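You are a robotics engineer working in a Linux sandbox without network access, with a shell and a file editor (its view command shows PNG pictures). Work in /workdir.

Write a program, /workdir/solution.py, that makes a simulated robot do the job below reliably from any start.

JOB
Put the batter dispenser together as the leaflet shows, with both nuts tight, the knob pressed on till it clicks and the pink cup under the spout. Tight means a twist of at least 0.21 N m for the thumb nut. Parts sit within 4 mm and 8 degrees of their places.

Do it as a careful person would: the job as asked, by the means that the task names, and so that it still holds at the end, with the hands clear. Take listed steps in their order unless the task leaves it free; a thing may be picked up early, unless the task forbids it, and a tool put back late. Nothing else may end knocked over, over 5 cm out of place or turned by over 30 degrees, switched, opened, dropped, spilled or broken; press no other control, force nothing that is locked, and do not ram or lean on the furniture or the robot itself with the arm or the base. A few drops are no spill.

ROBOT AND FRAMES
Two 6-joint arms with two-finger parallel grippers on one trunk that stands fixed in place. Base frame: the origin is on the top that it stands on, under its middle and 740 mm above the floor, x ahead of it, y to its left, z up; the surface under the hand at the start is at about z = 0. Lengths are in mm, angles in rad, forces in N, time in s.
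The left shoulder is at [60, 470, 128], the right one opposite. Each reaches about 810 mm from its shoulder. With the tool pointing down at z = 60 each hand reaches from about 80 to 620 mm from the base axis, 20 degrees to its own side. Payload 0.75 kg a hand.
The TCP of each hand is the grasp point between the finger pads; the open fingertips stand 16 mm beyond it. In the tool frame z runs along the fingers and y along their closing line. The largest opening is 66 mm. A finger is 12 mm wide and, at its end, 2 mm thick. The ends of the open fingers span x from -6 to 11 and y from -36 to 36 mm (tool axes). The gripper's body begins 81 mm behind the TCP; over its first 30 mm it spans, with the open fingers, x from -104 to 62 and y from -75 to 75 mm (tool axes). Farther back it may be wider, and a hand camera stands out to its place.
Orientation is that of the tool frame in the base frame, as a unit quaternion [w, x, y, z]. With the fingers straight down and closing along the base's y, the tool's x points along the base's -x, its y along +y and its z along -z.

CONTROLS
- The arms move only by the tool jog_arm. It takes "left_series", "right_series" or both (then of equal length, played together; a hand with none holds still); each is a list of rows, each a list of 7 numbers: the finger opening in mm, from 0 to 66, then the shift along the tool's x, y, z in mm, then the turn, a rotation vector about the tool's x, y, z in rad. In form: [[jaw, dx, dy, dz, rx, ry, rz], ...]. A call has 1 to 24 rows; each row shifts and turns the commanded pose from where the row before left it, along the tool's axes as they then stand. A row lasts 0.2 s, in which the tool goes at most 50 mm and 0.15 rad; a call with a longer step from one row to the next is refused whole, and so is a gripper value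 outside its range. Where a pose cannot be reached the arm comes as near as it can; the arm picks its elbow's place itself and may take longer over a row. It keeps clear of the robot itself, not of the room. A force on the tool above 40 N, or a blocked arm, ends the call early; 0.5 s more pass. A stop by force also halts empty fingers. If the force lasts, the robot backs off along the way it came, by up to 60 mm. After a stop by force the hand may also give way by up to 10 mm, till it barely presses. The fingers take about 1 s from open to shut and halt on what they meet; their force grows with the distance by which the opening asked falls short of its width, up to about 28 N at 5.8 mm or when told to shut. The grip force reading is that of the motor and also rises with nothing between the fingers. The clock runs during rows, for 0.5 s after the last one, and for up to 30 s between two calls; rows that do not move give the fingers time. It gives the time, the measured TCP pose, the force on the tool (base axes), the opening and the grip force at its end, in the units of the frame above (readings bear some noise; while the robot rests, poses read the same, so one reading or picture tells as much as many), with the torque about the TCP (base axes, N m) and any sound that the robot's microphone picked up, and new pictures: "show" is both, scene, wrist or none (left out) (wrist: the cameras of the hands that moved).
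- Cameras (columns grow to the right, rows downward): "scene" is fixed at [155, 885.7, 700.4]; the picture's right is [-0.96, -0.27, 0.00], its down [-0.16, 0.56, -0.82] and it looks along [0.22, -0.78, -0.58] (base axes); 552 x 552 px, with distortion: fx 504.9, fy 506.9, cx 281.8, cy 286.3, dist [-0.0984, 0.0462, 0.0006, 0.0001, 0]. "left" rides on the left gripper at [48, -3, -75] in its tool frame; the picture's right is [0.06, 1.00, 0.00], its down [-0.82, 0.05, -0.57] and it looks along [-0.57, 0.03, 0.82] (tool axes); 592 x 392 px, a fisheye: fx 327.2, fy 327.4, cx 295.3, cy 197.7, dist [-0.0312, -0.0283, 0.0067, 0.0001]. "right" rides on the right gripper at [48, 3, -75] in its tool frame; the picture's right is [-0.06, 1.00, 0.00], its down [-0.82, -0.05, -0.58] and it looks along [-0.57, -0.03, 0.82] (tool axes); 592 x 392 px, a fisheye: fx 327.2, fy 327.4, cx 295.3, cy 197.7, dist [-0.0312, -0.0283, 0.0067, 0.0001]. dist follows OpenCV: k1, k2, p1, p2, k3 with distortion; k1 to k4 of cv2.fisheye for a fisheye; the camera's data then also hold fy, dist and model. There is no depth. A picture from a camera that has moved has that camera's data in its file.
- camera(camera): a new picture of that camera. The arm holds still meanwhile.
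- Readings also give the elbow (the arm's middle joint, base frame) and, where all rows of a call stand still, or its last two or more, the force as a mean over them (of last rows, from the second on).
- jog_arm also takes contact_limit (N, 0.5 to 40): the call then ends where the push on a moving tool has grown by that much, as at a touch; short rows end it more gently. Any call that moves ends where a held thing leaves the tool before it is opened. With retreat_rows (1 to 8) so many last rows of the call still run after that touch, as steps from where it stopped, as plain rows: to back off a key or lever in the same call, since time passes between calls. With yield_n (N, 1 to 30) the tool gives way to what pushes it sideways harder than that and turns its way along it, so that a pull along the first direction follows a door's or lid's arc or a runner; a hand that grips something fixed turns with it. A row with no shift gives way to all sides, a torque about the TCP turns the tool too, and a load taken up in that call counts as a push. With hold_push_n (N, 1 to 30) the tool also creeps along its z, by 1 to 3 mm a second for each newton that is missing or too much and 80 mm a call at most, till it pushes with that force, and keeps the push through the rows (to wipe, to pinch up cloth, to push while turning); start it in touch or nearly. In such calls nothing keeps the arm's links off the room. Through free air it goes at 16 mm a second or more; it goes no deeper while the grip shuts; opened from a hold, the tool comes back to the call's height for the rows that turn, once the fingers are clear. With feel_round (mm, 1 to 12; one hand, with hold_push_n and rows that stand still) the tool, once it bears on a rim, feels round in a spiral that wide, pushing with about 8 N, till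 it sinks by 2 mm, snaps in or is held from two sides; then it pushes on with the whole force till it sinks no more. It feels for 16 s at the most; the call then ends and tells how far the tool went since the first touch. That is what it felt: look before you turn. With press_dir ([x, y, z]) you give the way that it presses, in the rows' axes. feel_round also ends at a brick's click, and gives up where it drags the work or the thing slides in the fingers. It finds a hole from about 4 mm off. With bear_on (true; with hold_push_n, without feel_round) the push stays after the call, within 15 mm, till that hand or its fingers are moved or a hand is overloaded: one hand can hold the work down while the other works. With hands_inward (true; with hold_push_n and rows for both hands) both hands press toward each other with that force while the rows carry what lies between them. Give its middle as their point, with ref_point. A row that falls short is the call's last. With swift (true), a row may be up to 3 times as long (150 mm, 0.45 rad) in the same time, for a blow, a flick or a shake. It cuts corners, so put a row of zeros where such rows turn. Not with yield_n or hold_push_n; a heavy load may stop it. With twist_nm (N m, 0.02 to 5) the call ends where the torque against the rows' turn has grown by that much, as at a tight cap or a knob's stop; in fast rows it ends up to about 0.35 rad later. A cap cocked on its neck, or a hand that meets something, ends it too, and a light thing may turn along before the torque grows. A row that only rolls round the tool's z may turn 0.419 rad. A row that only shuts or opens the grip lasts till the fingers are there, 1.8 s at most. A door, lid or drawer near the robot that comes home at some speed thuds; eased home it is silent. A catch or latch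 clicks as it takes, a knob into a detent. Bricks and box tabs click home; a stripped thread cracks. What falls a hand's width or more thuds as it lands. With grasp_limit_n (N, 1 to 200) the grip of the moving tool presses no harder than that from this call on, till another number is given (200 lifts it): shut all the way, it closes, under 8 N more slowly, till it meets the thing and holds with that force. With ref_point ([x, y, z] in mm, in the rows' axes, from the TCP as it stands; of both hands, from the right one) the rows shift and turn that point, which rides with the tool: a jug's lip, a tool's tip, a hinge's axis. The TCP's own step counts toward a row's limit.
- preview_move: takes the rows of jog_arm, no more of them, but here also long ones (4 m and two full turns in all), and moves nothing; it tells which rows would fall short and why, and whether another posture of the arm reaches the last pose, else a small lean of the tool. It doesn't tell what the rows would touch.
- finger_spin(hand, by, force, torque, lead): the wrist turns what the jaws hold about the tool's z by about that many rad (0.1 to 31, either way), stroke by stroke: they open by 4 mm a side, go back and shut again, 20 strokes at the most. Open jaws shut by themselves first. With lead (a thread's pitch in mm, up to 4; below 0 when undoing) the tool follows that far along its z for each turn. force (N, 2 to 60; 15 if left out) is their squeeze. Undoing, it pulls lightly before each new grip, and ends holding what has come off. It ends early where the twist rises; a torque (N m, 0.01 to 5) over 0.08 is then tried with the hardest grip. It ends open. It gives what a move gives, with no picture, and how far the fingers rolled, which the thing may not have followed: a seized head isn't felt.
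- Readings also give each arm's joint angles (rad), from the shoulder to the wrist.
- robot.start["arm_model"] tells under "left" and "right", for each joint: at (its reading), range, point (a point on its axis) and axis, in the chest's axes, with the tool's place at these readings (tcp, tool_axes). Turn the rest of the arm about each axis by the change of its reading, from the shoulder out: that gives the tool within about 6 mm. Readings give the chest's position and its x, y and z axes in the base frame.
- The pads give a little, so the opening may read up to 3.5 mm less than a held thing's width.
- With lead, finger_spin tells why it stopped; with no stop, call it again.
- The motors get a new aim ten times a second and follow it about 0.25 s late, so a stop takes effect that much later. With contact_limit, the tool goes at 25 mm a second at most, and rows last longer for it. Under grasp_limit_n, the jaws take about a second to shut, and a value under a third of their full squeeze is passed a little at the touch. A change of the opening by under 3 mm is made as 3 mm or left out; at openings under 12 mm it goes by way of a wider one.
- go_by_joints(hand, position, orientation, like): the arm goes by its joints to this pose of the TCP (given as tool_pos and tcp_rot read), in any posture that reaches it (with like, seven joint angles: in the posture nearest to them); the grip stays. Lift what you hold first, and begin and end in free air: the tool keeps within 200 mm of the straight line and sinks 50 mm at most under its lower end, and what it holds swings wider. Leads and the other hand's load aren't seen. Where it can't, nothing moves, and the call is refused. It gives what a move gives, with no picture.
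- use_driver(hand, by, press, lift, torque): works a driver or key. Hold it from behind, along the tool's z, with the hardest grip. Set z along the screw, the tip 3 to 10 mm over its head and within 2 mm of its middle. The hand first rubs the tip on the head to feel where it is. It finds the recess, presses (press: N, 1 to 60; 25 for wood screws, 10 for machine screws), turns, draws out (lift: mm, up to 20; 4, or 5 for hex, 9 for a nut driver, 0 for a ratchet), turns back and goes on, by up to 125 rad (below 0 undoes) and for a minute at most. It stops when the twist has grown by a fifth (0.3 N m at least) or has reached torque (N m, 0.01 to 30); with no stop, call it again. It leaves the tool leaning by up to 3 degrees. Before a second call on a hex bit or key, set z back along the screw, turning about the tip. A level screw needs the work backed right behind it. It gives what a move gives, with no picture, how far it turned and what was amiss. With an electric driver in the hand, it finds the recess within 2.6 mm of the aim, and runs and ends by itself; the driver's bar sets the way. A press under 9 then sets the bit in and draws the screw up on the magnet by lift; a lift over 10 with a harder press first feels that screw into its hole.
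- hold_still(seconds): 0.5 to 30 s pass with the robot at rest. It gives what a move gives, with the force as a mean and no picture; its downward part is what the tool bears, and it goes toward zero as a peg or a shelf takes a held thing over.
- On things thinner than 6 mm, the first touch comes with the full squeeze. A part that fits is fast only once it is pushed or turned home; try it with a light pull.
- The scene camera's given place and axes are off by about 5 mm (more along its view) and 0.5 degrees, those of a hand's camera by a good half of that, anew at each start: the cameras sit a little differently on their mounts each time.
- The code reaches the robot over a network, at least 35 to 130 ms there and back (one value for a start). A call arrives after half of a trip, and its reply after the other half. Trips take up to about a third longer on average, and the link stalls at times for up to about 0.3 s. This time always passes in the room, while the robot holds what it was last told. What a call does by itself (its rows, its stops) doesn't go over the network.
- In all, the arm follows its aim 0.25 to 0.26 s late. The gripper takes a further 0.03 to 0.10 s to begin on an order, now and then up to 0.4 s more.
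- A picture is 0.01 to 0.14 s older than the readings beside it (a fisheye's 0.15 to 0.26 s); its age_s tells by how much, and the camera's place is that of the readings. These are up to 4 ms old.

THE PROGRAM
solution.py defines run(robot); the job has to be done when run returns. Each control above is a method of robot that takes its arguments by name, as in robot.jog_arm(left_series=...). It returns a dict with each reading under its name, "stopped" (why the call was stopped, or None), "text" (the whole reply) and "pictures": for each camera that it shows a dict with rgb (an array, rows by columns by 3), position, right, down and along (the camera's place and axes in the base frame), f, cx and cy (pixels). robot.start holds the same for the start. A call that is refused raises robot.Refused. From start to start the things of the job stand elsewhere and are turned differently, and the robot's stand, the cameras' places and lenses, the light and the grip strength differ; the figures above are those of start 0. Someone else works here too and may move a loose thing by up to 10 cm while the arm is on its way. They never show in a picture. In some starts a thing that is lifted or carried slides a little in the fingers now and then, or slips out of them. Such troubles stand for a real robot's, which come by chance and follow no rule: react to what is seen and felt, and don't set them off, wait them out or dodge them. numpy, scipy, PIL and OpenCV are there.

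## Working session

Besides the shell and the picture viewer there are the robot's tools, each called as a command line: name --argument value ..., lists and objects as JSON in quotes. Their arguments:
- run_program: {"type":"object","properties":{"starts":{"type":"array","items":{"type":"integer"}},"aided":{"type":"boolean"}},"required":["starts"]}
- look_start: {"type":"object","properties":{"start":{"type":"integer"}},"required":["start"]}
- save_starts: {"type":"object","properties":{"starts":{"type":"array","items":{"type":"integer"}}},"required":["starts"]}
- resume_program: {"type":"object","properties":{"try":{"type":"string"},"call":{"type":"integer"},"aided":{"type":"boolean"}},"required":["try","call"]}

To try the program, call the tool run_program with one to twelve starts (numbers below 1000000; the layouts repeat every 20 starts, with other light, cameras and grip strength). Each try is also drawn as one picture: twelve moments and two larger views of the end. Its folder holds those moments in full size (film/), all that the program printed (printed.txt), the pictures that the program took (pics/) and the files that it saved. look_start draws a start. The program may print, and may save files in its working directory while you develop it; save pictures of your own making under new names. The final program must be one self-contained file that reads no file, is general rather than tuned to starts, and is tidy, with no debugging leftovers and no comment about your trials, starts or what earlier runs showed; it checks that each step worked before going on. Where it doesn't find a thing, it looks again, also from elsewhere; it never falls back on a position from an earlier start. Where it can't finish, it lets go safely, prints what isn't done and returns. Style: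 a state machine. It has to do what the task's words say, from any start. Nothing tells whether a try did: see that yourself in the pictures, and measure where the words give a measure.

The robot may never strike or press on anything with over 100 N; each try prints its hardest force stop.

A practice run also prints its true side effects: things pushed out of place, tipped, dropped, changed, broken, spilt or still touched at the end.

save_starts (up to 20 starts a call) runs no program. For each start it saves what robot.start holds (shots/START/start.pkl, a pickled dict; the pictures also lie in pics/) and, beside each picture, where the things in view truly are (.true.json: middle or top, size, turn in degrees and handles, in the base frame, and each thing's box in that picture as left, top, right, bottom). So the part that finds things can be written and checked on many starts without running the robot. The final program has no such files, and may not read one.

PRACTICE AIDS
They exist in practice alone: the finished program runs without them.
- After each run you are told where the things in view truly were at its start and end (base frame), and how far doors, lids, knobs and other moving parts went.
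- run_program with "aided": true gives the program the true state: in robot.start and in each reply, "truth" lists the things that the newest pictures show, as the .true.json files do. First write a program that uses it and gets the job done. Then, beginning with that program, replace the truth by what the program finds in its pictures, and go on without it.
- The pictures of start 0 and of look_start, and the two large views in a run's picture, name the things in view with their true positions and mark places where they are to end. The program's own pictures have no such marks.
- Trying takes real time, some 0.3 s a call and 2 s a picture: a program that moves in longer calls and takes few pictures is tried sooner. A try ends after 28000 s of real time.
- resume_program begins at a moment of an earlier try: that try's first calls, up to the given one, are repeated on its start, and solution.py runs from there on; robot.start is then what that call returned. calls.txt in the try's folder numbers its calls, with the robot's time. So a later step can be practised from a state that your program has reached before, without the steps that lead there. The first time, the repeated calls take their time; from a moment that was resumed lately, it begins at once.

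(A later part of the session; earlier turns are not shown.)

```bash
cd /workdir; wc -l src/*.py; cat src/90_job.py
```

```text
   115 src/10_geometry.py
   180 src/20_shapes.py
   130 src/30_parts.py
    89 src/40_arm.py
   140 src/50_view.py
   204 src/60_world.py
   218 src/70_hand.py
   127 src/75_space.py
   169 src/78_finder.py
   184 src/80_plans.py
   109 src/82_stand.py
   259 src/86_skills.py
   486 src/90_job.py
  2410 total
# -------------------------------------------------------------------------------- the job

# A part meets its guide with its foot at mouth, and ends with it at seat on its base. It has to be
# lined up to within play; once it is less than caught above its seat, the guide keeps it on its way.
Step = collections.namedtuple("Step", "label name guide mouth base seat play caught")
STEPS = (
    Step("the cup in the ring", "cup", "stand", (0, 0, 34), "stand", (0, 0, 26), 0.7, 4),
    Step("the yoke on the posts", "yoke", "stand", (0, 0, STUD_TOP), "stand", (0, 0, POST_TOP), 0.5, 18),
    Step("the first nut tight", "nut", "stand", (POST_SPAN, 0, STUD_TOP), "stand", (POST_SPAN, 0, 168), 0.6, 10),
    Step("the second nut tight", "nut", "stand", (-POST_SPAN, 0, STUD_TOP), "stand", (-POST_SPAN, 0, 168), 0.6, 10),
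    Step("the funnel in the yoke", "funnel", "yoke", (0, 0, 12), "yoke", (0, 0, YOKE_THICKNESS - FLANGE), 4, 22),
    Step("the rod in the funnel", "rod", "funnel", (0, 0, FUNNEL_TOP), "funnel", (0, 0, 0.5), 2.5, 20),
    Step("the spring over the rod", "spring", "rod", (0, 0, ROD_TOP), "rod", (0, 0, COLLAR_TOP), 0.8, 70),
    Step("the lid on the funnel", "lid", "rod", (0, 0, ROD_TOP), "funnel", (0, 0, FUNNEL_TOP - LID_SKIRT), 0.6, 12),
    Step("the knob pressed on", "knob", "rod", (0, 0, ROD_TOP), "rod", (0, 0, ROD_TOP - 10), 0.6, 6),
)
RELEASE_HEIGHT, FUNNEL_SHOULDER = dict(nut=7.0, spring=22.0), 17.0
# At what height, or else at what push, the lowering of a part ends. Yoke and spring would turn in the pads under a firm push.
LOWERING = dict(nut=(-2.5, 12), knob=(-2.5, 12), yoke=(9, 4), spring=(1, 5))
THREAD_PITCH, LIGHT_GRIP, TIGHT, TWIST_AIM = 1.25, 8, 0.21, 0.31
SEARCH_ORDER = ("stand", "leaflet", "lid", "yoke", "funnel", "cup", "knob", "rod", "nut", "nut", "spring")
WORKPLACE, PATIENCE = np.array([300.0, 0, 0]), 10


class Job(Worker):
    """The state machine: each state is a method that returns the next state."""

    def __init__(self, robot):
        super().__init__(robot)
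        self.stock = [Part(name) for name in SEARCH_ORDER]
        self.named = {part.name: part for part in self.stock}
        self.stand, self.mounted = self.named["stand"], {}
        self.step = self.part = self.plan = self.rest = self.origin = self.passage = None
        self.counts, self.eyes, self.stand_ready = collections.Counter(), [], False
        self.idle_twists, self.clicks_before = {hand: [0.05] for hand in self.rig.hands}, 0

    def advance(self, state):
        try:
            return state()
        except Trouble as trouble:
            print("Trouble in %s: %s" % (state.__name__, trouble))
            log("TROUBLE", trouble)
            if state == self.give_up:
                return self.report
            return self.recover if self.count("troubles") <= PATIENCE else self.give_up

    def count(self, what):
        """Counts one more of something within the present step."""
        self.counts[what, len(self.mounted)] += 1
        return self.counts[what, len(self.mounted)]

    def mouth(self):
        guide, seat = self.named[self.step.guide].frame, self.seat()
        return pose(place(guide, self.step.mouth), swing(seat[:3, 2], guide[:3, 2]) @ seat[:3, :3])

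    def seat(self, step=None):
        step = step or self.step
        return self.named[step.base].frame @ pose(step.seat)

    def built(self):
        return [self.stand] + list(self.mounted.values())

    def mates(self):
        names = (self.step.guide, self.step.base) + ("yoke",) * (self.step.name in ("nut", "rod")) + ("lid",) * (self.step.name == "knob")
        return [self.named[name] for name in dict.fromkeys(names)]

    def seating(self, step, part):
        """How far a part lies beside and above its seat, and how far it leans."""
        off = inverse(self.seat(step)) @ part.pose_at(self.rig.postures())
        askew = abs(np.arcsin(off[1, 0])) * POST_SPAN if part.name == "yoke" else 0
        return norm(off[:2, 3]) + askew, off[2, 3], lean(off)

    def seated(self, step, part):
        beside, above, tilt = self.seating(step, part)
        return beside < 3.5 and abs(above) < 3 and tilt < 7 * DEG

    def caught(self):
        beside, above, tilt = self.seating(self.step, self.part)
        return beside < max(4.5, 2 * self.step.play) and -4 < above < self.step.caught and tilt < 10 * DEG

    def put_on_seat(self, step, part, height=0.0):
        self.world.attach(part, self.named[step.base], pose(step.seat + height * Z), spread(0.4, 0.25, 0.002, 0.003))

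    def shake_assembly(self, slide):
        """Allows for a slide of the stand, and for the play of the parts on it."""
        self.world.loosen_together(self.built(), spread(slide, 0, 0, slide / 150))
        for part in self.mounted.values():
            self.world.loosen_together([part], spread(0.1, 0.03, 0.005 * (part.name == "rod")))

    # ---- finding things

    def survey(self):
        """Looks over the table for all that is unknown or no longer in its place."""
        views = self.look_round(self.count("surveys") - 1)
        if not self.finder.find_board(views):
            raise Trouble("the board is not in sight")
        if self.stand.frame is not None:
            self.shake_assembly(3)
        if self.stand.frame is None or not self.follow(views, self.built() + [self.board], spread(0, 0, 0), spread(6, 0, 0, 0.05)):
            self.find_assembly(views)
        for part in self.stock:
            if part not in self.built() and (part.frame is None or self.world.support(views, part)[0] < SEEN):
                self.finder.find(views, part)
        for part in self.stock:
            if part.frame is None and part.grip:
                self.seek(views, part)
        return self.next_step

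    def find_assembly(self, views):
        """Finds the stand anew, and the mounted parts with it."""
        for part in self.built():
            self.world.lose(part)
        if not self.finder.find(views, self.stand):
            raise Trouble("the stand is not in sight")
        self.level(self.stand)
        self.stand_ready = self.stand_ready and bool(self.mounted)
        for _ in range(2):
            for step, part in self.mounted.items():
                self.put_on_seat(step, part)
            self.world.fit(views, self.built())
            if STEPS[2] not in self.mounted or self.world.support(views, self.mounted[STEPS[2]])[0] > 0.35:
                break
            self.world.put(self.stand, self.stand.frame @ self.stand.spins()[1], spread(1, 0.2, 0.001, 0.005))

    def next_step(self):
        self.step = next((step for step in STEPS if step not in self.mounted), None)
        if self.step is None:
            return self.review
        if not self.stand_ready:
            return self.ready_stand
        if self.counts["approaches", len(self.mounted)] and self.part.frame is None:
            return self.search_guide
        loose = [part for part in self.stock if part.name == self.step.name and part not in self.mounted.values()]
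        part = min([part for part in loose if part.frame is not None], default=None,
                   key=lambda part: norm(part.centre() - self.mouth()[:3, 3]))
        self.part = part or loose[0]
        if part is None or not self.inspect(part):
            raise Trouble("the %s is not in sight" % self.step.name)
        return self.assess

    def search_guide(self):
        """Looks for a part that has gone missing on its way: it may have stayed on its guide."""
        self.put_on_seat(self.step, self.part, 3)
        views = self.close_looks(self.part)
        self.shake_assembly(2)
        self.world.fit(views, self.mates(), searches=(5,))
        guesses = [(0, shifted(self.seat(), height * Z)) for height in range(0, 21, 4)]
        if not self.finder.choose(views, self.part, guesses, (4,)):
            raise Trouble("the %s is not in sight" % self.step.name)
        return self.assess

    def assess(self):
        if self.step.name == "nut" and self.caught():
            return self.return_to_nut
        if self.seated(self.step, self.part) and (self.step.name != "knob" or self.rig.clicks > self.clicks_before):
            return self.step_done
        return self.choose_grasp

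    # ---- the stand

    def ready_stand(self):
        """Sees to it that the stand is level and within reach of both hands."""
        if not self.inspect(self.stand):
            raise Trouble("the stand is not where it was")
        log("stand", describe(self.stand.frame), "reach %.0f" % out_of_reach(self.rig, self.stand.frame))
        fine = out_of_reach(self.rig, self.stand.frame) < 5 and lean(self.stand.frame) < 2 * DEG
        passage = None if fine or self.count("stand plans") > 9 else stand_passage(self.planner, self.stand)
        if passage is None:
            self.stand_ready = True
            return self.next_step
        self.passage, holds, in_way = passage
        log("site", describe(self.passage[-1]), len(self.passage), [part.name for part in in_way])
        if in_way:
            self.part = in_way[0]
            return self.clear_site
        self.park(*self.rig.hands)
        self.carry(self.stand, self.passage, holds)
        return self.survey

    def clear_site(self):
        part, planner = self.part, self.planner
        if not self.inspect(part):
            raise Trouble("the %s is not where it was" % part.name)
        keep_off = list(place_each(self.passage, self.stand.skin[::3]))
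        found = planner.relay(part, planner.picks(part, part.frame, ANY_PITCH), part.centre(), np.any, keep_off)
        if found is None:
            raise Trouble("there is no way to move the %s" % part.name)
        self.plan, self.rest = found
        return self.pick

    # ---- fetching a part

    def mounting_plan(self, picks):
        return self.planner.transfer(self.part, picks, self.mouth(), shifted(self.seat(), RELEASE_HEIGHT.get(self.step.name, 0) * Z))

    def direct_plan(self, at):
        return self.mounting_plan(self.planner.picks(self.part, at))

    def stand_up_plan(self, at):
        if self.part.name not in SMALL:
            return None
        return self.planner.relay(self.part, self.planner.picks(self.part, at, ANY_PITCH), WORKPLACE, self.direct_plan)

    def lay_down_plan(self, at):
        if self.part.name not in LYING or lean(at) < 50 * DEG:
            return None
        picks = self.planner.picks(self.part, at, ANY_PITCH)
        return self.planner.lay_down(self.part, picks, WORKPLACE, self.stand_up_plan if self.part.name == "nut" else self.direct_plan)

    def choose_grasp(self):
        """Plans to mount the part, or else to set it down where it can be taken better."""
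        part = self.part
        self.plan, self.rest = self.direct_plan(part.frame), None
        if self.plan is None and self.count("relays") < 6:
            self.plan, self.rest = self.stand_up_plan(part.frame) or self.lay_down_plan(part.frame) or (None, None)
        if self.plan is None:
            raise Trouble("there is no way to take the %s" % part.name)
        log("plan", self.plan.hand.name, "%.2f" % self.plan.cost, "pitch %.0f" % (angle_between(self.plan.hold[:3, 2], -Z) / DEG), None if self.rest is None else self.rest[:3, 3])
        return self.pick

    def pick(self):
        part, hand = self.part, self.plan.hand
        part.grip, self.origin = self.plan.grip, part.frame
        self.grasp(part, hand, self.plan.hold)
        if part.name == "knob" and self.stand_ready and self.caught():
            self.eyes = [hand]
            return self.press
        self.rise(hand, LIFT)
        self.follow_load(part, [hand])
        return self.approach if self.rest is None else self.put_by

    def put_by(self):
        self.stand_on_board(self.part, self.rest @ self.plan.spin)
        return self.next_step

    # ---- putting it in its place

    def watch_load(self, slide=0.7):
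        self.shake_assembly(slide)
        views = self.follow_load(self.part, self.eyes, self.mates())
        if max(self.world.support([view], mate)[0] for mate in self.mates() for view in views) < SEEN:
            raise Trouble("the stand is not where it was")

    def hover(self, frame, tolerance):
        part = self.part
        self.rig.settle(part.holder, frame @ self.plan.spin @ inverse(part.frame), part.frame[:3, 3], tolerance, 0.02 * tolerance, 10)
        log("   lined up", describe(inverse(frame @ self.plan.spin) @ part.holder.now() @ part.frame))

    def approach(self):
        """Brings the part right over its guide, under the eyes of both hands; each new try aims a little aside."""
        part, hand, tries = self.part, self.plan.hand, self.count("approaches") - 1
        self.reach(hand, shifted(self.mouth() @ self.plan.spin, HOVER * Z) @ inverse(part.frame))
        eye = self.watch([self.rig.other(hand)], self.mouth()[:3, 3] + 8 * Z, [part] + self.mates(),
                         [place(hand.now(), hand.mount[:3, 3])], radius=max(part.reach, 25))
        self.eyes, aside = [hand] + [eye] * bool(eye), turn(Z * 2.4 * tries) @ X * 1.2 * (tries > 1)
        for height in (7.0, 2.0) if self.step.play < 2 else (5.0,):
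            self.watch_load()
            self.hover(shifted(self.mouth(), height * Z + aside), self.step.play * (1 + (height > 6)))
        return self.insert

    def insert(self):
        step, part, hand = self.step, self.part, self.plan.hand
        mouth, end = self.mouth(), shifted(self.seat(), RELEASE_HEIGHT.get(step.name, 0) * Z)
        mouth[:2, 3] = place(hand.now(), part.frame[:3, 3])[:2]
        guided = 0 if step.name == "spring" else step.caught - RELEASE_HEIGHT.get(step.name, 0)
        if step.name == "funnel":
            mouth = shifted(end, (FUNNEL_SHOULDER + 2) * Z)
            self.rig.glide(hand, shifted(mouth, 6 * Z) @ self.plan.spin @ inverse(part.frame), 10)
            self.watch_load()
            self.hover(shifted(self.seat(), (FUNNEL_SHOULDER + 3) * Z), 0.5)
        self.lower(part, mouth @ self.plan.spin, end @ self.plan.spin, guided, *LOWERING.get(step.name, (1,)))
        if step.name in ("nut", "lid", "knob") and self.seating(step, part)[1] > self.mouth()[2, 3] - self.seat()[2, 3] - 3:
            self.rig.push(hand, 5, 6, feel_round=3)
            if step.name == "lid":
                self.lower(part, self.mouth() @ self.plan.spin, end @ self.plan.spin, guided, 1)
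        self.watch_load(2)
        log("   seating", np.array(self.seating(step, part)) / [1, 1, DEG])
        if not self.caught():
            raise Trouble("the %s does not go on" % part.name)
        return {"nut": self.start_nut, "knob": self.press}.get(step.name, self.release)

    def release(self):
        self.let_go(self.plan.hand, release_gape(self.part.grip))
        return self.check

    def seen_on_seat(self, views, step, part, others):
        self.put_on_seat(step, part)
        self.world.loosen_together([part], spread(0, 0, 0.02 * (part.name == "rod")))
        seen = self.follow(views, [part] + others, spread(0.5, 0.3, 0.003, 0.003), spread(4, 5, 0.1, 0.05))
        log("check", part.name, round(seen, 2), np.array(self.seating(step, part)) / [1, 1, DEG])
        return seen and self.seated(step, part)

    def check(self):
        """Makes sure that the part has ended on its seat."""
        step, part, views = self.step, self.part, self.look(self.eyes)
        self.shake_assembly(1.5)
        truth_line(self, part.name, "stand")
        if not self.seen_on_seat(views, step, part, self.mates()):
            raise Trouble("the %s is not seen on its seat" % part.name)
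        return self.step_done

    def step_done(self):
        self.mounted[self.step], self.clicks_before = self.part, self.rig.clicks
        if self.part.name != "rod":
            self.put_on_seat(self.step, self.part)
        return self.next_step

    # ---- the nuts

    def start_nut(self):
        """Frees the room for the first stroke, which is made with the nut held fast and bearing on its stud."""
        hand = self.plan.hand
        self.park(self.rig.other(hand))
        self.eyes, at = [hand], hand.now() @ self.part.frame
        self.lower(self.part, shifted(at, 10 * Z), at, 10, -6)
        self.put_on_seat(self.step, self.part, RELEASE_HEIGHT["nut"])
        return self.stroke

    def return_to_nut(self):
        """Takes up a nut that is on its stud already."""
        picks = self.planner.picks(self.part, self.part.frame)
        if not picks:
            raise Trouble("there is no way to take the nut")
        self.plan, hand = picks[0], picks[0].hand
        self.park(self.rig.other(hand))
        self.close_in(self.part, hand, self.plan.hold)
        self.eyes = [hand]
        return self.regrip

    def roll_room(self, hand, sense):
        """How far the hand can roll round the nut in this sense."""
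        space, step = self.planner.space(hand, release_gape(self.part.grip), [self.part]), -np.eye(6)[5] * hand.side * sense
        least = min(space.gap(hand.joints) - 0.5, 0)
        return next(angle for angle in np.arange(0, 7, 0.1) for joints in [hand.joints + (angle + 0.1) * step]
                    if joints[5] * step[5] > 2.85 or space.gap(joints) < (least if angle < 0.5 else 0))

    def nut_height(self):
        return max(self.seating(self.step, self.part)[1], 0)

    def twist(self, hand):
        """The twist on the nut: the reading, less what the wrist needs to turn freely."""
        return hand.twist - max(np.median(self.idle_twists[hand]), 0.03)

    def stroke(self):
        """Runs the nut down with a grip so light that it slips when the nut bears."""
        hand, height = self.plan.hand, self.nut_height()
        if self.count("strokes") % 20 == 0:
            raise Trouble("the nut does not run down")
        room = self.roll_room(hand, 1)
        while room > 0.05:
            angle = min(room, max((height - 1) / THREAD_PITCH * 2 * np.pi, 1.0))
            self.rig.roll(hand, angle)
            room, height = room - angle, height - THREAD_PITCH * angle / (2 * np.pi)
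            self.put_on_seat(self.step, self.part, max(height, 0))
            log("   stroke %.1f twist %.2f height %.1f" % (angle, hand.twist, height), hand.force)
            if height > 1.5:
                self.idle_twists[hand].append(hand.twist)
            elif self.twist(hand) > 0.08 or height < -0.6:
                return self.tighten
        return self.regrip

    def nut_hold(self):
        """The tool's pose round the nut on its stud, at the roll that it has now."""
        axis, now = self.seat(), self.plan.hand.now()
        return pose(place(axis, (self.nut_height() + 22) * Z), swing(now[:3, 2], -axis[:3, 2]) @ now[:3, :3])

    def regrip(self):
        """Opens, rolls back and centres the fingers on the nut again."""
        part, hand, rig = self.part, self.plan.hand, self.rig
        rig.set_jaws([hand], release_gape(part.grip))
        if hand.now()[2, 3] < self.nut_hold()[2, 3] - 3:
            rig.settle(hand, shifted(self.nut_hold(), 2 * Z), 10 * Z, 2, 0.06, 4)
        room, views = self.roll_room(hand, -1), []
        for _ in range(2):
            rig.roll(hand, -room / 2)
            views.append(rig.picture(hand))
        height = self.nut_height()
        self.shake_assembly(2)
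        self.world.loosen(hand, 8 * hand.UNREST)
        self.put_on_seat(self.step, part, height)
        if not self.follow(views, self.mates() + [part], spread(0, 0, 0)) or self.world.support(views, part)[0] < 0.35:
            raise Trouble("the nut is not seen on its stud")
        log("   nut", describe(inverse(self.seat()) @ part.frame), "hand", describe(inverse(self.nut_hold()) @ hand.now()), "stand", self.stand.frame[:3, 3])
        rig.settle(hand, self.nut_hold(), 10 * Z, 0.6)
        rig.relax(hand)
        rig.set_jaws([hand], 0, LIGHT_GRIP)
        if not self.grips(hand, part):
            raise Trouble("the fingers missed the nut")
        return self.stroke

    def tighten(self):
        """Turns on with the full grip, in small steps, till the twist stays high."""
        hand, twists = self.plan.hand, [0.1]
        self.rig.set_jaws([hand], 0)
        room = self.roll_room(hand, 1)
        while room > 0.15 and len(twists) < 40:
            angle = 0.04 if twists[-1] > 0.08 else 0.15
            self.rig.roll(hand, angle)
            room -= angle
            twists.append(self.twist(hand))
            if np.mean(twists[-3:]) > TWIST_AIM or np.mean(twists[-15:]) > 1.2 * TIGHT:
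                log("   twists", np.round(100 * np.array(twists)))
                return self.release
        log("   twists", np.round(100 * np.array(twists)))
        return self.regrip

    # ---- the knob

    def press(self):
        for force in (18, 24, 30, 30):
            if self.rig.clicks == self.clicks_before:
                self.rig.push(self.plan.hand, force, 24)
                log("   press", force, self.rig.clicks, np.array(self.seating(self.step, self.part)))
        if self.rig.clicks == self.clicks_before:
            raise Trouble("the knob does not click")
        return self.release

    # ---- trouble, and the end

    def recover(self):
        """Frees the hands, or gets a part that is still held ready for another try."""
        for hand in self.rig.hands:
            part = self.load(hand)
            if part and not self.grips(hand, part):
                self.world.lose(part)
            elif part and not (self.stand_ready and part.name in ("nut", "knob") and self.caught()):
                self.rise(hand, 25)
                return self.try_again if self.refind_load(part) and self.rest is None else self.put_down
            if hand.jaw < WIDEST or self.planner.space(hand, WIDEST).gap(hand.joints) < 15:
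                self.let_go(hand, min(max(hand.opening + 16, hand.jaw), WIDEST))
        return self.survey

    def as_held(self):
        return [Plan(0, self.part.holder, self.part.grip, inverse(self.part.frame))]

    def try_again(self):
        """Plans anew for the part as it now sits in the fingers; after some tries, or if it sits badly, it is taken afresh."""
        plan = self.count("retries") % 4 and self.mounting_plan(self.as_held())
        if not plan:
            return self.put_down
        self.plan = plan
        return self.approach

    def put_down(self):
        """Puts a held part back where it came from, or else on a free place."""
        part, planner, held = self.part, self.planner, self.as_held()
        plan, rest = planner.putting_by(part, held, self.origin), self.origin
        if plan is None:
            plan, rest = planner.relay(part, held, place(part.holder.now(), 0 * Z), np.any) or (self.plan._replace(spin=np.eye(4)), rest)
        self.stand_on_board(part, rest @ plan.spin)
        return self.survey

    def review(self):
        """Looks whether the parts that lie loose in the dispenser are still in place."""
        if self.count("reviews") < 3:
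            for step in (STEPS[0], STEPS[7]):
                part = self.mounted[step]
                views = self.close_looks(part)
                self.shake_assembly(1.5)
                if views and not self.seen_on_seat(views, step, part, [self.named[step.base]]):
                    del self.mounted[step]
                    return self.next_step
        return self.finish

    def give_up(self):
        for hand in self.rig.hands:
            if self.load(hand) and self.grips(hand, self.load(hand)):
                self.put_down()
            elif hand.jaw == 0:
                self.let_go(hand, WIDEST)
        return self.finish

    def finish(self):
        self.park(*self.rig.hands)
        return self.report

    def report(self):
        missing = [step.label for step in STEPS if step not in self.mounted]
        print("Not done: " + ", ".join(missing) if missing else "The dispenser is put together.")


def run(robot):
    job = Job(robot)
    state = job.survey
    while state:
        state = job.advance(state)
```

```bash
cd /workdir; cat src/86_skills.py
```

```text
# ----------------------------------------------------------------------------- skills

LOOKOUTS = ((210, 390, -90), (170, 150, -30), (330, 110, -70), (290, 260, 10), (410, 280, -50), (470, 400, -95))


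class Worker:
    """Looks at parts, takes them and sets them down."""

    def __init__(self, robot):
        self.world, self.board = World(), Part("board")
        self.rig, self.finder = Rig(robot, self.world), Finder(self.world, self.board)
        self.planner = Planner(self.rig, self.board)

    def load(self, hand):
        return next((part for part in self.world.parts if part.holder is hand), None)

    def go(self, hand, goal, jaw=None):
        """Travels to a posture, sending the other hand home if it is in the way."""
        jaw, other = hand.jaw if jaw is None else jaw, self.rig.other(hand)
        route = self.planner.space(hand, max(jaw, hand.opening)).route(hand.joints, goal)
        if route is None and travel(other.joints, other.home) > 40 and goal is not hand.home:
            self.park(other)
            route = self.planner.space(hand, max(jaw, hand.opening)).route(hand.joints, goal)
        if route is None:
            raise Trouble("no free route for the %s hand" % hand.name)
        hand.jaw = jaw
        self.rig.move({hand: route})
        hand.recall_command()

    def reach(self, hand, tool, jaw=None):
        goal = min(hand.postures(tool), key=discomfort, default=None)
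        if goal is None:
            raise Trouble("a pose is out of reach")
        self.go(hand, goal, jaw)

    def park(self, *hands):
        for hand in hands:
            if travel(hand.joints, hand.home) > 40:
                self.go(hand, hand.home)

    def look_round(self, variant):
        """Pictures of the whole table, from places that change with the variant."""
        views, swerve = [], turn(Z * 2.4 * variant) @ X * min(variant, 1)
        self.park(*self.rig.hands)
        for hand in self.rig.hands:
            for x, y, yaw in LOOKOUTS:
                tool = pose((x + 30 * swerve[0], (y + 30 * swerve[1]) * hand.side, 290), facing((yaw + 15 * swerve[0]) * hand.side * DEG))
                space = self.planner.space(hand, WIDEST)
                paths = (space.along([shifted(tool, rise * Z)], 25) for rise in (0, 45, 80))
                for path in itertools.islice(filter(None, paths), 1):
                    self.go(hand, path[0], WIDEST)
                    views.append(self.rig.picture(hand))
            self.park(hand)
        return views

    def watch(self, hands, focus, parts, avoid=(), **options):
        """Takes one of the free hands to where it sees the parts well; returns that hand, or None."""
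        choices = {hand: self.planner.viewpoint(hand, focus, parts, avoid, **options) for hand in hands}
        hand = max(hands, key=lambda each: choices[each][0])
        if choices[hand][0] > 0:
            self.go(hand, choices[hand][1], WIDEST)
            return hand
        return None

    def close_looks(self, part):
        """Pictures of a part from two sides."""
        views, near = [], max(140, 2.2 * part.reach)
        for _ in range(2):
            hand = self.watch(self.rig.hands, part.centre(), [part], [view.eye for view in views], radius=part.reach,
                              distances=(near, near + 45, near + 110), slopes=(20, 32, 45, 60))
            if hand:
                views.append(self.rig.picture(hand))
        return views

    def inspect(self, part):
        """Makes sure from near how a part lies; tells whether it is there."""
        views = self.close_looks(part)
        found = bool(views) and self.finder.refind(views, part)
        if found:
            self.level(part)
            self.world.fit(views, [part])
            debug_views(self, views, [part])
        return found

    def seek(self, views, part):
        """Looks from near at the places that have the colour of a part which the views did not make out."""
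        for _, spot in self.finder.spots(views, part, 2):
            if part.frame is None:
                self.world.put(part, resting(part, spot + Z * self.finder.floor(spot)), spread(5, 5, 0.1))
                if not self.inspect(part):
                    self.world.lose(part)

    def level(self, part):
        """A part that stands nearly upright on one floor stands quite upright on it."""
        foot = place(part.frame, part.skin[part.skin[:, 2] < part.skin[:, 2].min() + 1])
        if part.name == "stand":
            if lean(part.frame) < 2 * DEG:
                self.world.put(part, levelled(part.frame), spread(2, 0.2, 0.0007, 0.01))
        elif part.name in SMALL and lean(part.frame) < 12 * DEG and abs(self.finder.floor(foot) - part.frame[2, 3]).max() < 4:
            self.world.put(part, resting(part, np.r_[part.centre()[:2], self.finder.floor(foot).max()]), spread(1, 0.5, 0.002))
        elif part.name == "spring" and lean(part.frame) > 70 * DEG and part.frame[0, 2] > 0:
            self.world.put(part, righted(turned(part.frame, turn(Z * np.pi), part.centre())), spread(1, 1, 0.01))
        elif part.name != "yoke":
            self.world.put(part, righted(part.frame), spread(1, 1, 0.01))

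    def follow(self, views, parts, near, far=None):
        """Refits parts of which the first may have moved a little, or else by more; returns its support, 0 if it is not seen."""
        fits = []
        for doubt, searches in ((near, (5,)), (far, (24, 4))):
            if doubt is not None and max([support for support, _ in fits], default=0) < CLEARLY_SEEN:
                saved = self.world.snapshot()
                self.world.loosen(parts[0], doubt)
                self.world.fit(views, parts, searches=searches)
                support, count = self.world.support(views, parts[0])
                log("   follow", parts[0].name, searches[0], round(support, 2), count, np.array([100 * self.world.support([v], p)[0] for p in parts for v in views]).round())
                debug_views(self, views, parts)
                if support > SEEN - 0.1 * (parts[0].name == "spring") and count > 12:
                    fits.append((support - 0.002 * searches[0], self.world.snapshot()))
                self.world.restore(saved, views)
        if not fits:
            return 0.0
        support, snapshot = max(fits, key=lambda fit: fit[0])
        self.world.restore(snapshot, views)
        return support

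    def look(self, hands):
        return [self.rig.picture(hand) for hand in hands]

    def grips(self, hand, part):
        return max(part.grip.width - 6, 0.8) < hand.opening < part.grip.width + 4

    def close_in(self, part, hand, hold):
        """Brings the open fingers round a part, looking at it on the way."""
        rig = self.rig
        self.reach(hand, backed(part.frame @ hold, APPROACH), gape(part.grip))
        for distance in (22, 5):
            before = part.centre()
            seen = self.follow(self.look([hand]), [part], spread(1, 0.3, 0.003, 0.005), spread(8, 0.5, 0.005, 0.05))
            if not seen or norm(part.centre() - before) > 7:
                raise Trouble("the %s is not where it was" % part.name)
            tool = part.frame @ hold
            rig.settle(hand, backed(tool, max(distance, min(norm(hand.now()[:3, 3] - tool[:3, 3]) - 8, 35))), tolerance=1.5, tries=4)
            rig.glide(hand, backed(tool, distance))
        if rig.settle(hand, tool, part.grip.depth * Z) > 4:
            raise Trouble("the fingers do not get round the %s" % part.name)

    def grasp(self, part, hand, hold):
        self.park(self.rig.other(hand))
        self.close_in(part, hand, hold)
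        self.rig.set_jaws([hand], 0, part.grip.force)
        log("   grip opening %.1f" % hand.opening)
        if not self.grips(hand, part):
            raise Trouble("the fingers missed the %s" % part.name)
        frame = inverse(hand.now()) @ part.frame
        self.world.put(part, shifted(frame, -Y * (frame @ hold)[1, 3]), spread(0.5, 0.5, 0.01, 0.01), hand)

    def follow_load(self, part, eyes, others=()):
        """Refits a held part, and the things near it, from new pictures."""
        views = self.look(eyes)
        if not self.grips(part.holder, part) or not self.follow(views, [part, *others], spread(1, 1, 0.03, 0.01), spread(4, 4, 0.15, 0.05)):
            raise Trouble("the %s has slipped" % part.name)
        log("   in hand", describe(part.frame))
        return views

    def refind_load(self, part):
        """Looks with both hands how a part now sits in the fingers; tells whether they see it."""
        hand, before = part.holder, part.frame
        at, pads = hand.now() @ before, place(hand.now(), part.grip.depth * Z)
        eye = self.watch([self.rig.other(hand)], place(at, part.middle), [part], [place(hand.now(), hand.mount[:3, 3])], radius=part.reach)
        views = self.look(filter(None, (hand, eye)))
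        turns = [hand.now()[:3, 1] * angle for angle in range(-60, 61, 12)] + [hand.now()[:3, 0] * angle for angle in (-22, -11, 11, 22)]
        guesses = [(0, turned(at, turn(vector * DEG), pads)) for vector in turns]
        found = self.finder.choose(views, part, guesses, (24, 8, 4))
        self.world.put(part, inverse(hand.now()) @ part.frame if found else before, spread(1, 1, 0.02, 0.02), hand)
        return bool(found)

    def let_go(self, hand, opening):
        """Opens the fingers and draws them back."""
        part = self.load(hand)
        if part:
            self.world.put(part, hand.now() @ part.frame, spread(1, 1, 0.02, 0.01))
        self.rig.set_jaws([hand], opening)
        self.withdraw(hand)

    def retreat(self, hand, shifts, stride):
        """Makes the first of some short moves that ends with room round the hand, or else the roomiest."""
        space, gaps = self.planner.space(hand), []
        for shift in shifts:
            joints = hand.posture_near(shifted(hand.now(), shift), hand.joints, margin=0.05)
            gaps.append(min(space.gap(joints), 4) if joints is not None and abs(joints - hand.joints).max() < 1 else -np.inf)
        if max(gaps) > -np.inf:
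            self.rig.glide(hand, shifted(hand.now(), shifts[np.argmax(gaps)]), stride)

    def withdraw(self, hand):
        self.retreat(hand, [-share * APPROACH * hand.now()[:3, 2] for share in (1, 0.75, 0.55)], 10)

    def rise(self, hand, height):
        self.retreat(hand, [share * height * Z for share in (1, 0.7, 0.4)], 15)

    def lower(self, part, mouth, seat, guided=0.0, enough=-2.5, hardest=12.0):
        """Lowers a held part from mouth toward seat till it bears, or till its height over the seat is small enough.
        Below the height guided, the part is left to find its own way sideways."""
        hand, last = part.holder, -np.inf
        foot, span = part.frame[:3, 3], max(mouth[2, 3] - seat[2, 3], 1.0)
        for _ in range(40):
            here, push = place(hand.now(), foot), -hand.strain(foot)[2]
            height = here[2] - seat[2, 3]
            log("     lower h %.1f push %.1f off" % (height, push), (here - blend(seat, mouth, np.clip(height / span, 0, 1))[:3, 3])[:2], hand.force)
            if height < enough or push > 1.45 * hardest or (push > min(hardest, 3.5 if height < 2 else 7) and last - height < 0.7):
                break
            step = min(3.5 if height > span - 3 else np.clip((height - 3) / 2, 3, 14), max(1.2 * hardest - max(push, 0), 1.5))
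            at = blend(seat, mouth, np.clip((height - step) / span, 0, 1))
            at[2, 3], last = here[2] - step, height
            if height < guided:
                at[:2, 3] += np.clip(here - at[:3, 3], -1.5, 1.5)[:2]
            self.rig.move({hand: [hand.correction(at @ inverse(part.frame), foot, 0.05, 0.9)]}, 10, free=False)

    def stand_on_board(self, part, rest):
        """Sets a held part down in a resting pose."""
        hand = part.holder
        self.reach(hand, shifted(rest, LIFT * Z) @ inverse(part.frame))
        self.follow([self.rig.picture(hand)], [part, self.board], spread(1, 1, 0.03, 0.01), spread(4, 4, 0.15, 0.05))
        self.rig.glide(hand, shifted(rest, 9 * Z) @ inverse(part.frame))
        self.rig.settle(hand, shifted(rest, 5 * Z) @ inverse(part.frame), part.frame[:3, 3], 1.5, 0.03, 5)
        self.lower(part, shifted(rest, 5 * Z), rest)
        self.let_go(hand, release_gape(part.grip))

    def carry(self, stand, frames, holds):
        """Takes the stand through its poses, a post in each hand. Where a shoulder cannot keep it lifted, that end is dragged."""
        rig, last = self.rig, stand.frame
        for hand, hold in holds.items():
            self.close_in(stand, hand, hold)
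        rig.set_jaws(rig.hands, 0)
        if not all(self.grips(hand, stand) for hand in rig.hands):
            raise Trouble("the fingers missed the posts")
        holds = {hand: inverse(stand.frame) @ hand.now() for hand in rig.hands}
        unloaded = {hand: hand.drift.copy() for hand in rig.hands}
        try:
            rig.move({hand: hand.path_through([shifted(hand.now(), TAKE_UP * Z)]) for hand in rig.hands}, 9)
            for frame, height in [(frame, CARRIED) for frame in (frames[0], *frames)] + [(frames[-1], -5)]:
                tools = {hand: frame @ inverse(last) @ hand.now() for hand in rig.hands}
                for hand, tool in tools.items():
                    tool[2, 3] = min((frame @ holds[hand])[2, 3] + height, hand.now()[2, 3] + hand.spare_lift())
                rig.move({hand: hand.path_through([tool]) for hand, tool in tools.items()}, 7)
                last, misses = frame, np.array([(hand.now() - frame @ hold)[:3, 3] for hand, hold in holds.items()])
                log("   slide", describe(last), insets(self.board, last), misses.ravel(), [hand.force for hand in rig.hands], np.array([(hand.command-hand.joints)[1]*1e3 for hand in rig.hands]))
                self.world.put(stand, shifted(frame, misses.mean(0) * [1, 1, 0]), spread(4, 1, 0.005, 0.03))
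                if norm(misses[:, :2]).max() > 18:
                    raise Trouble("the stand does not come along")
        finally:
            for hand in rig.hands:
                hand.drift = unloaded[hand]
            rig.relax(*rig.hands)
        log("   carried", [((hand.now() - last @ hold)[:3, 3], hand.force, hand.opening) for hand, hold in holds.items()])
        rig.set_jaws(rig.hands, gape(stand.grip))
        for hand in rig.hands:
            self.withdraw(hand)
```

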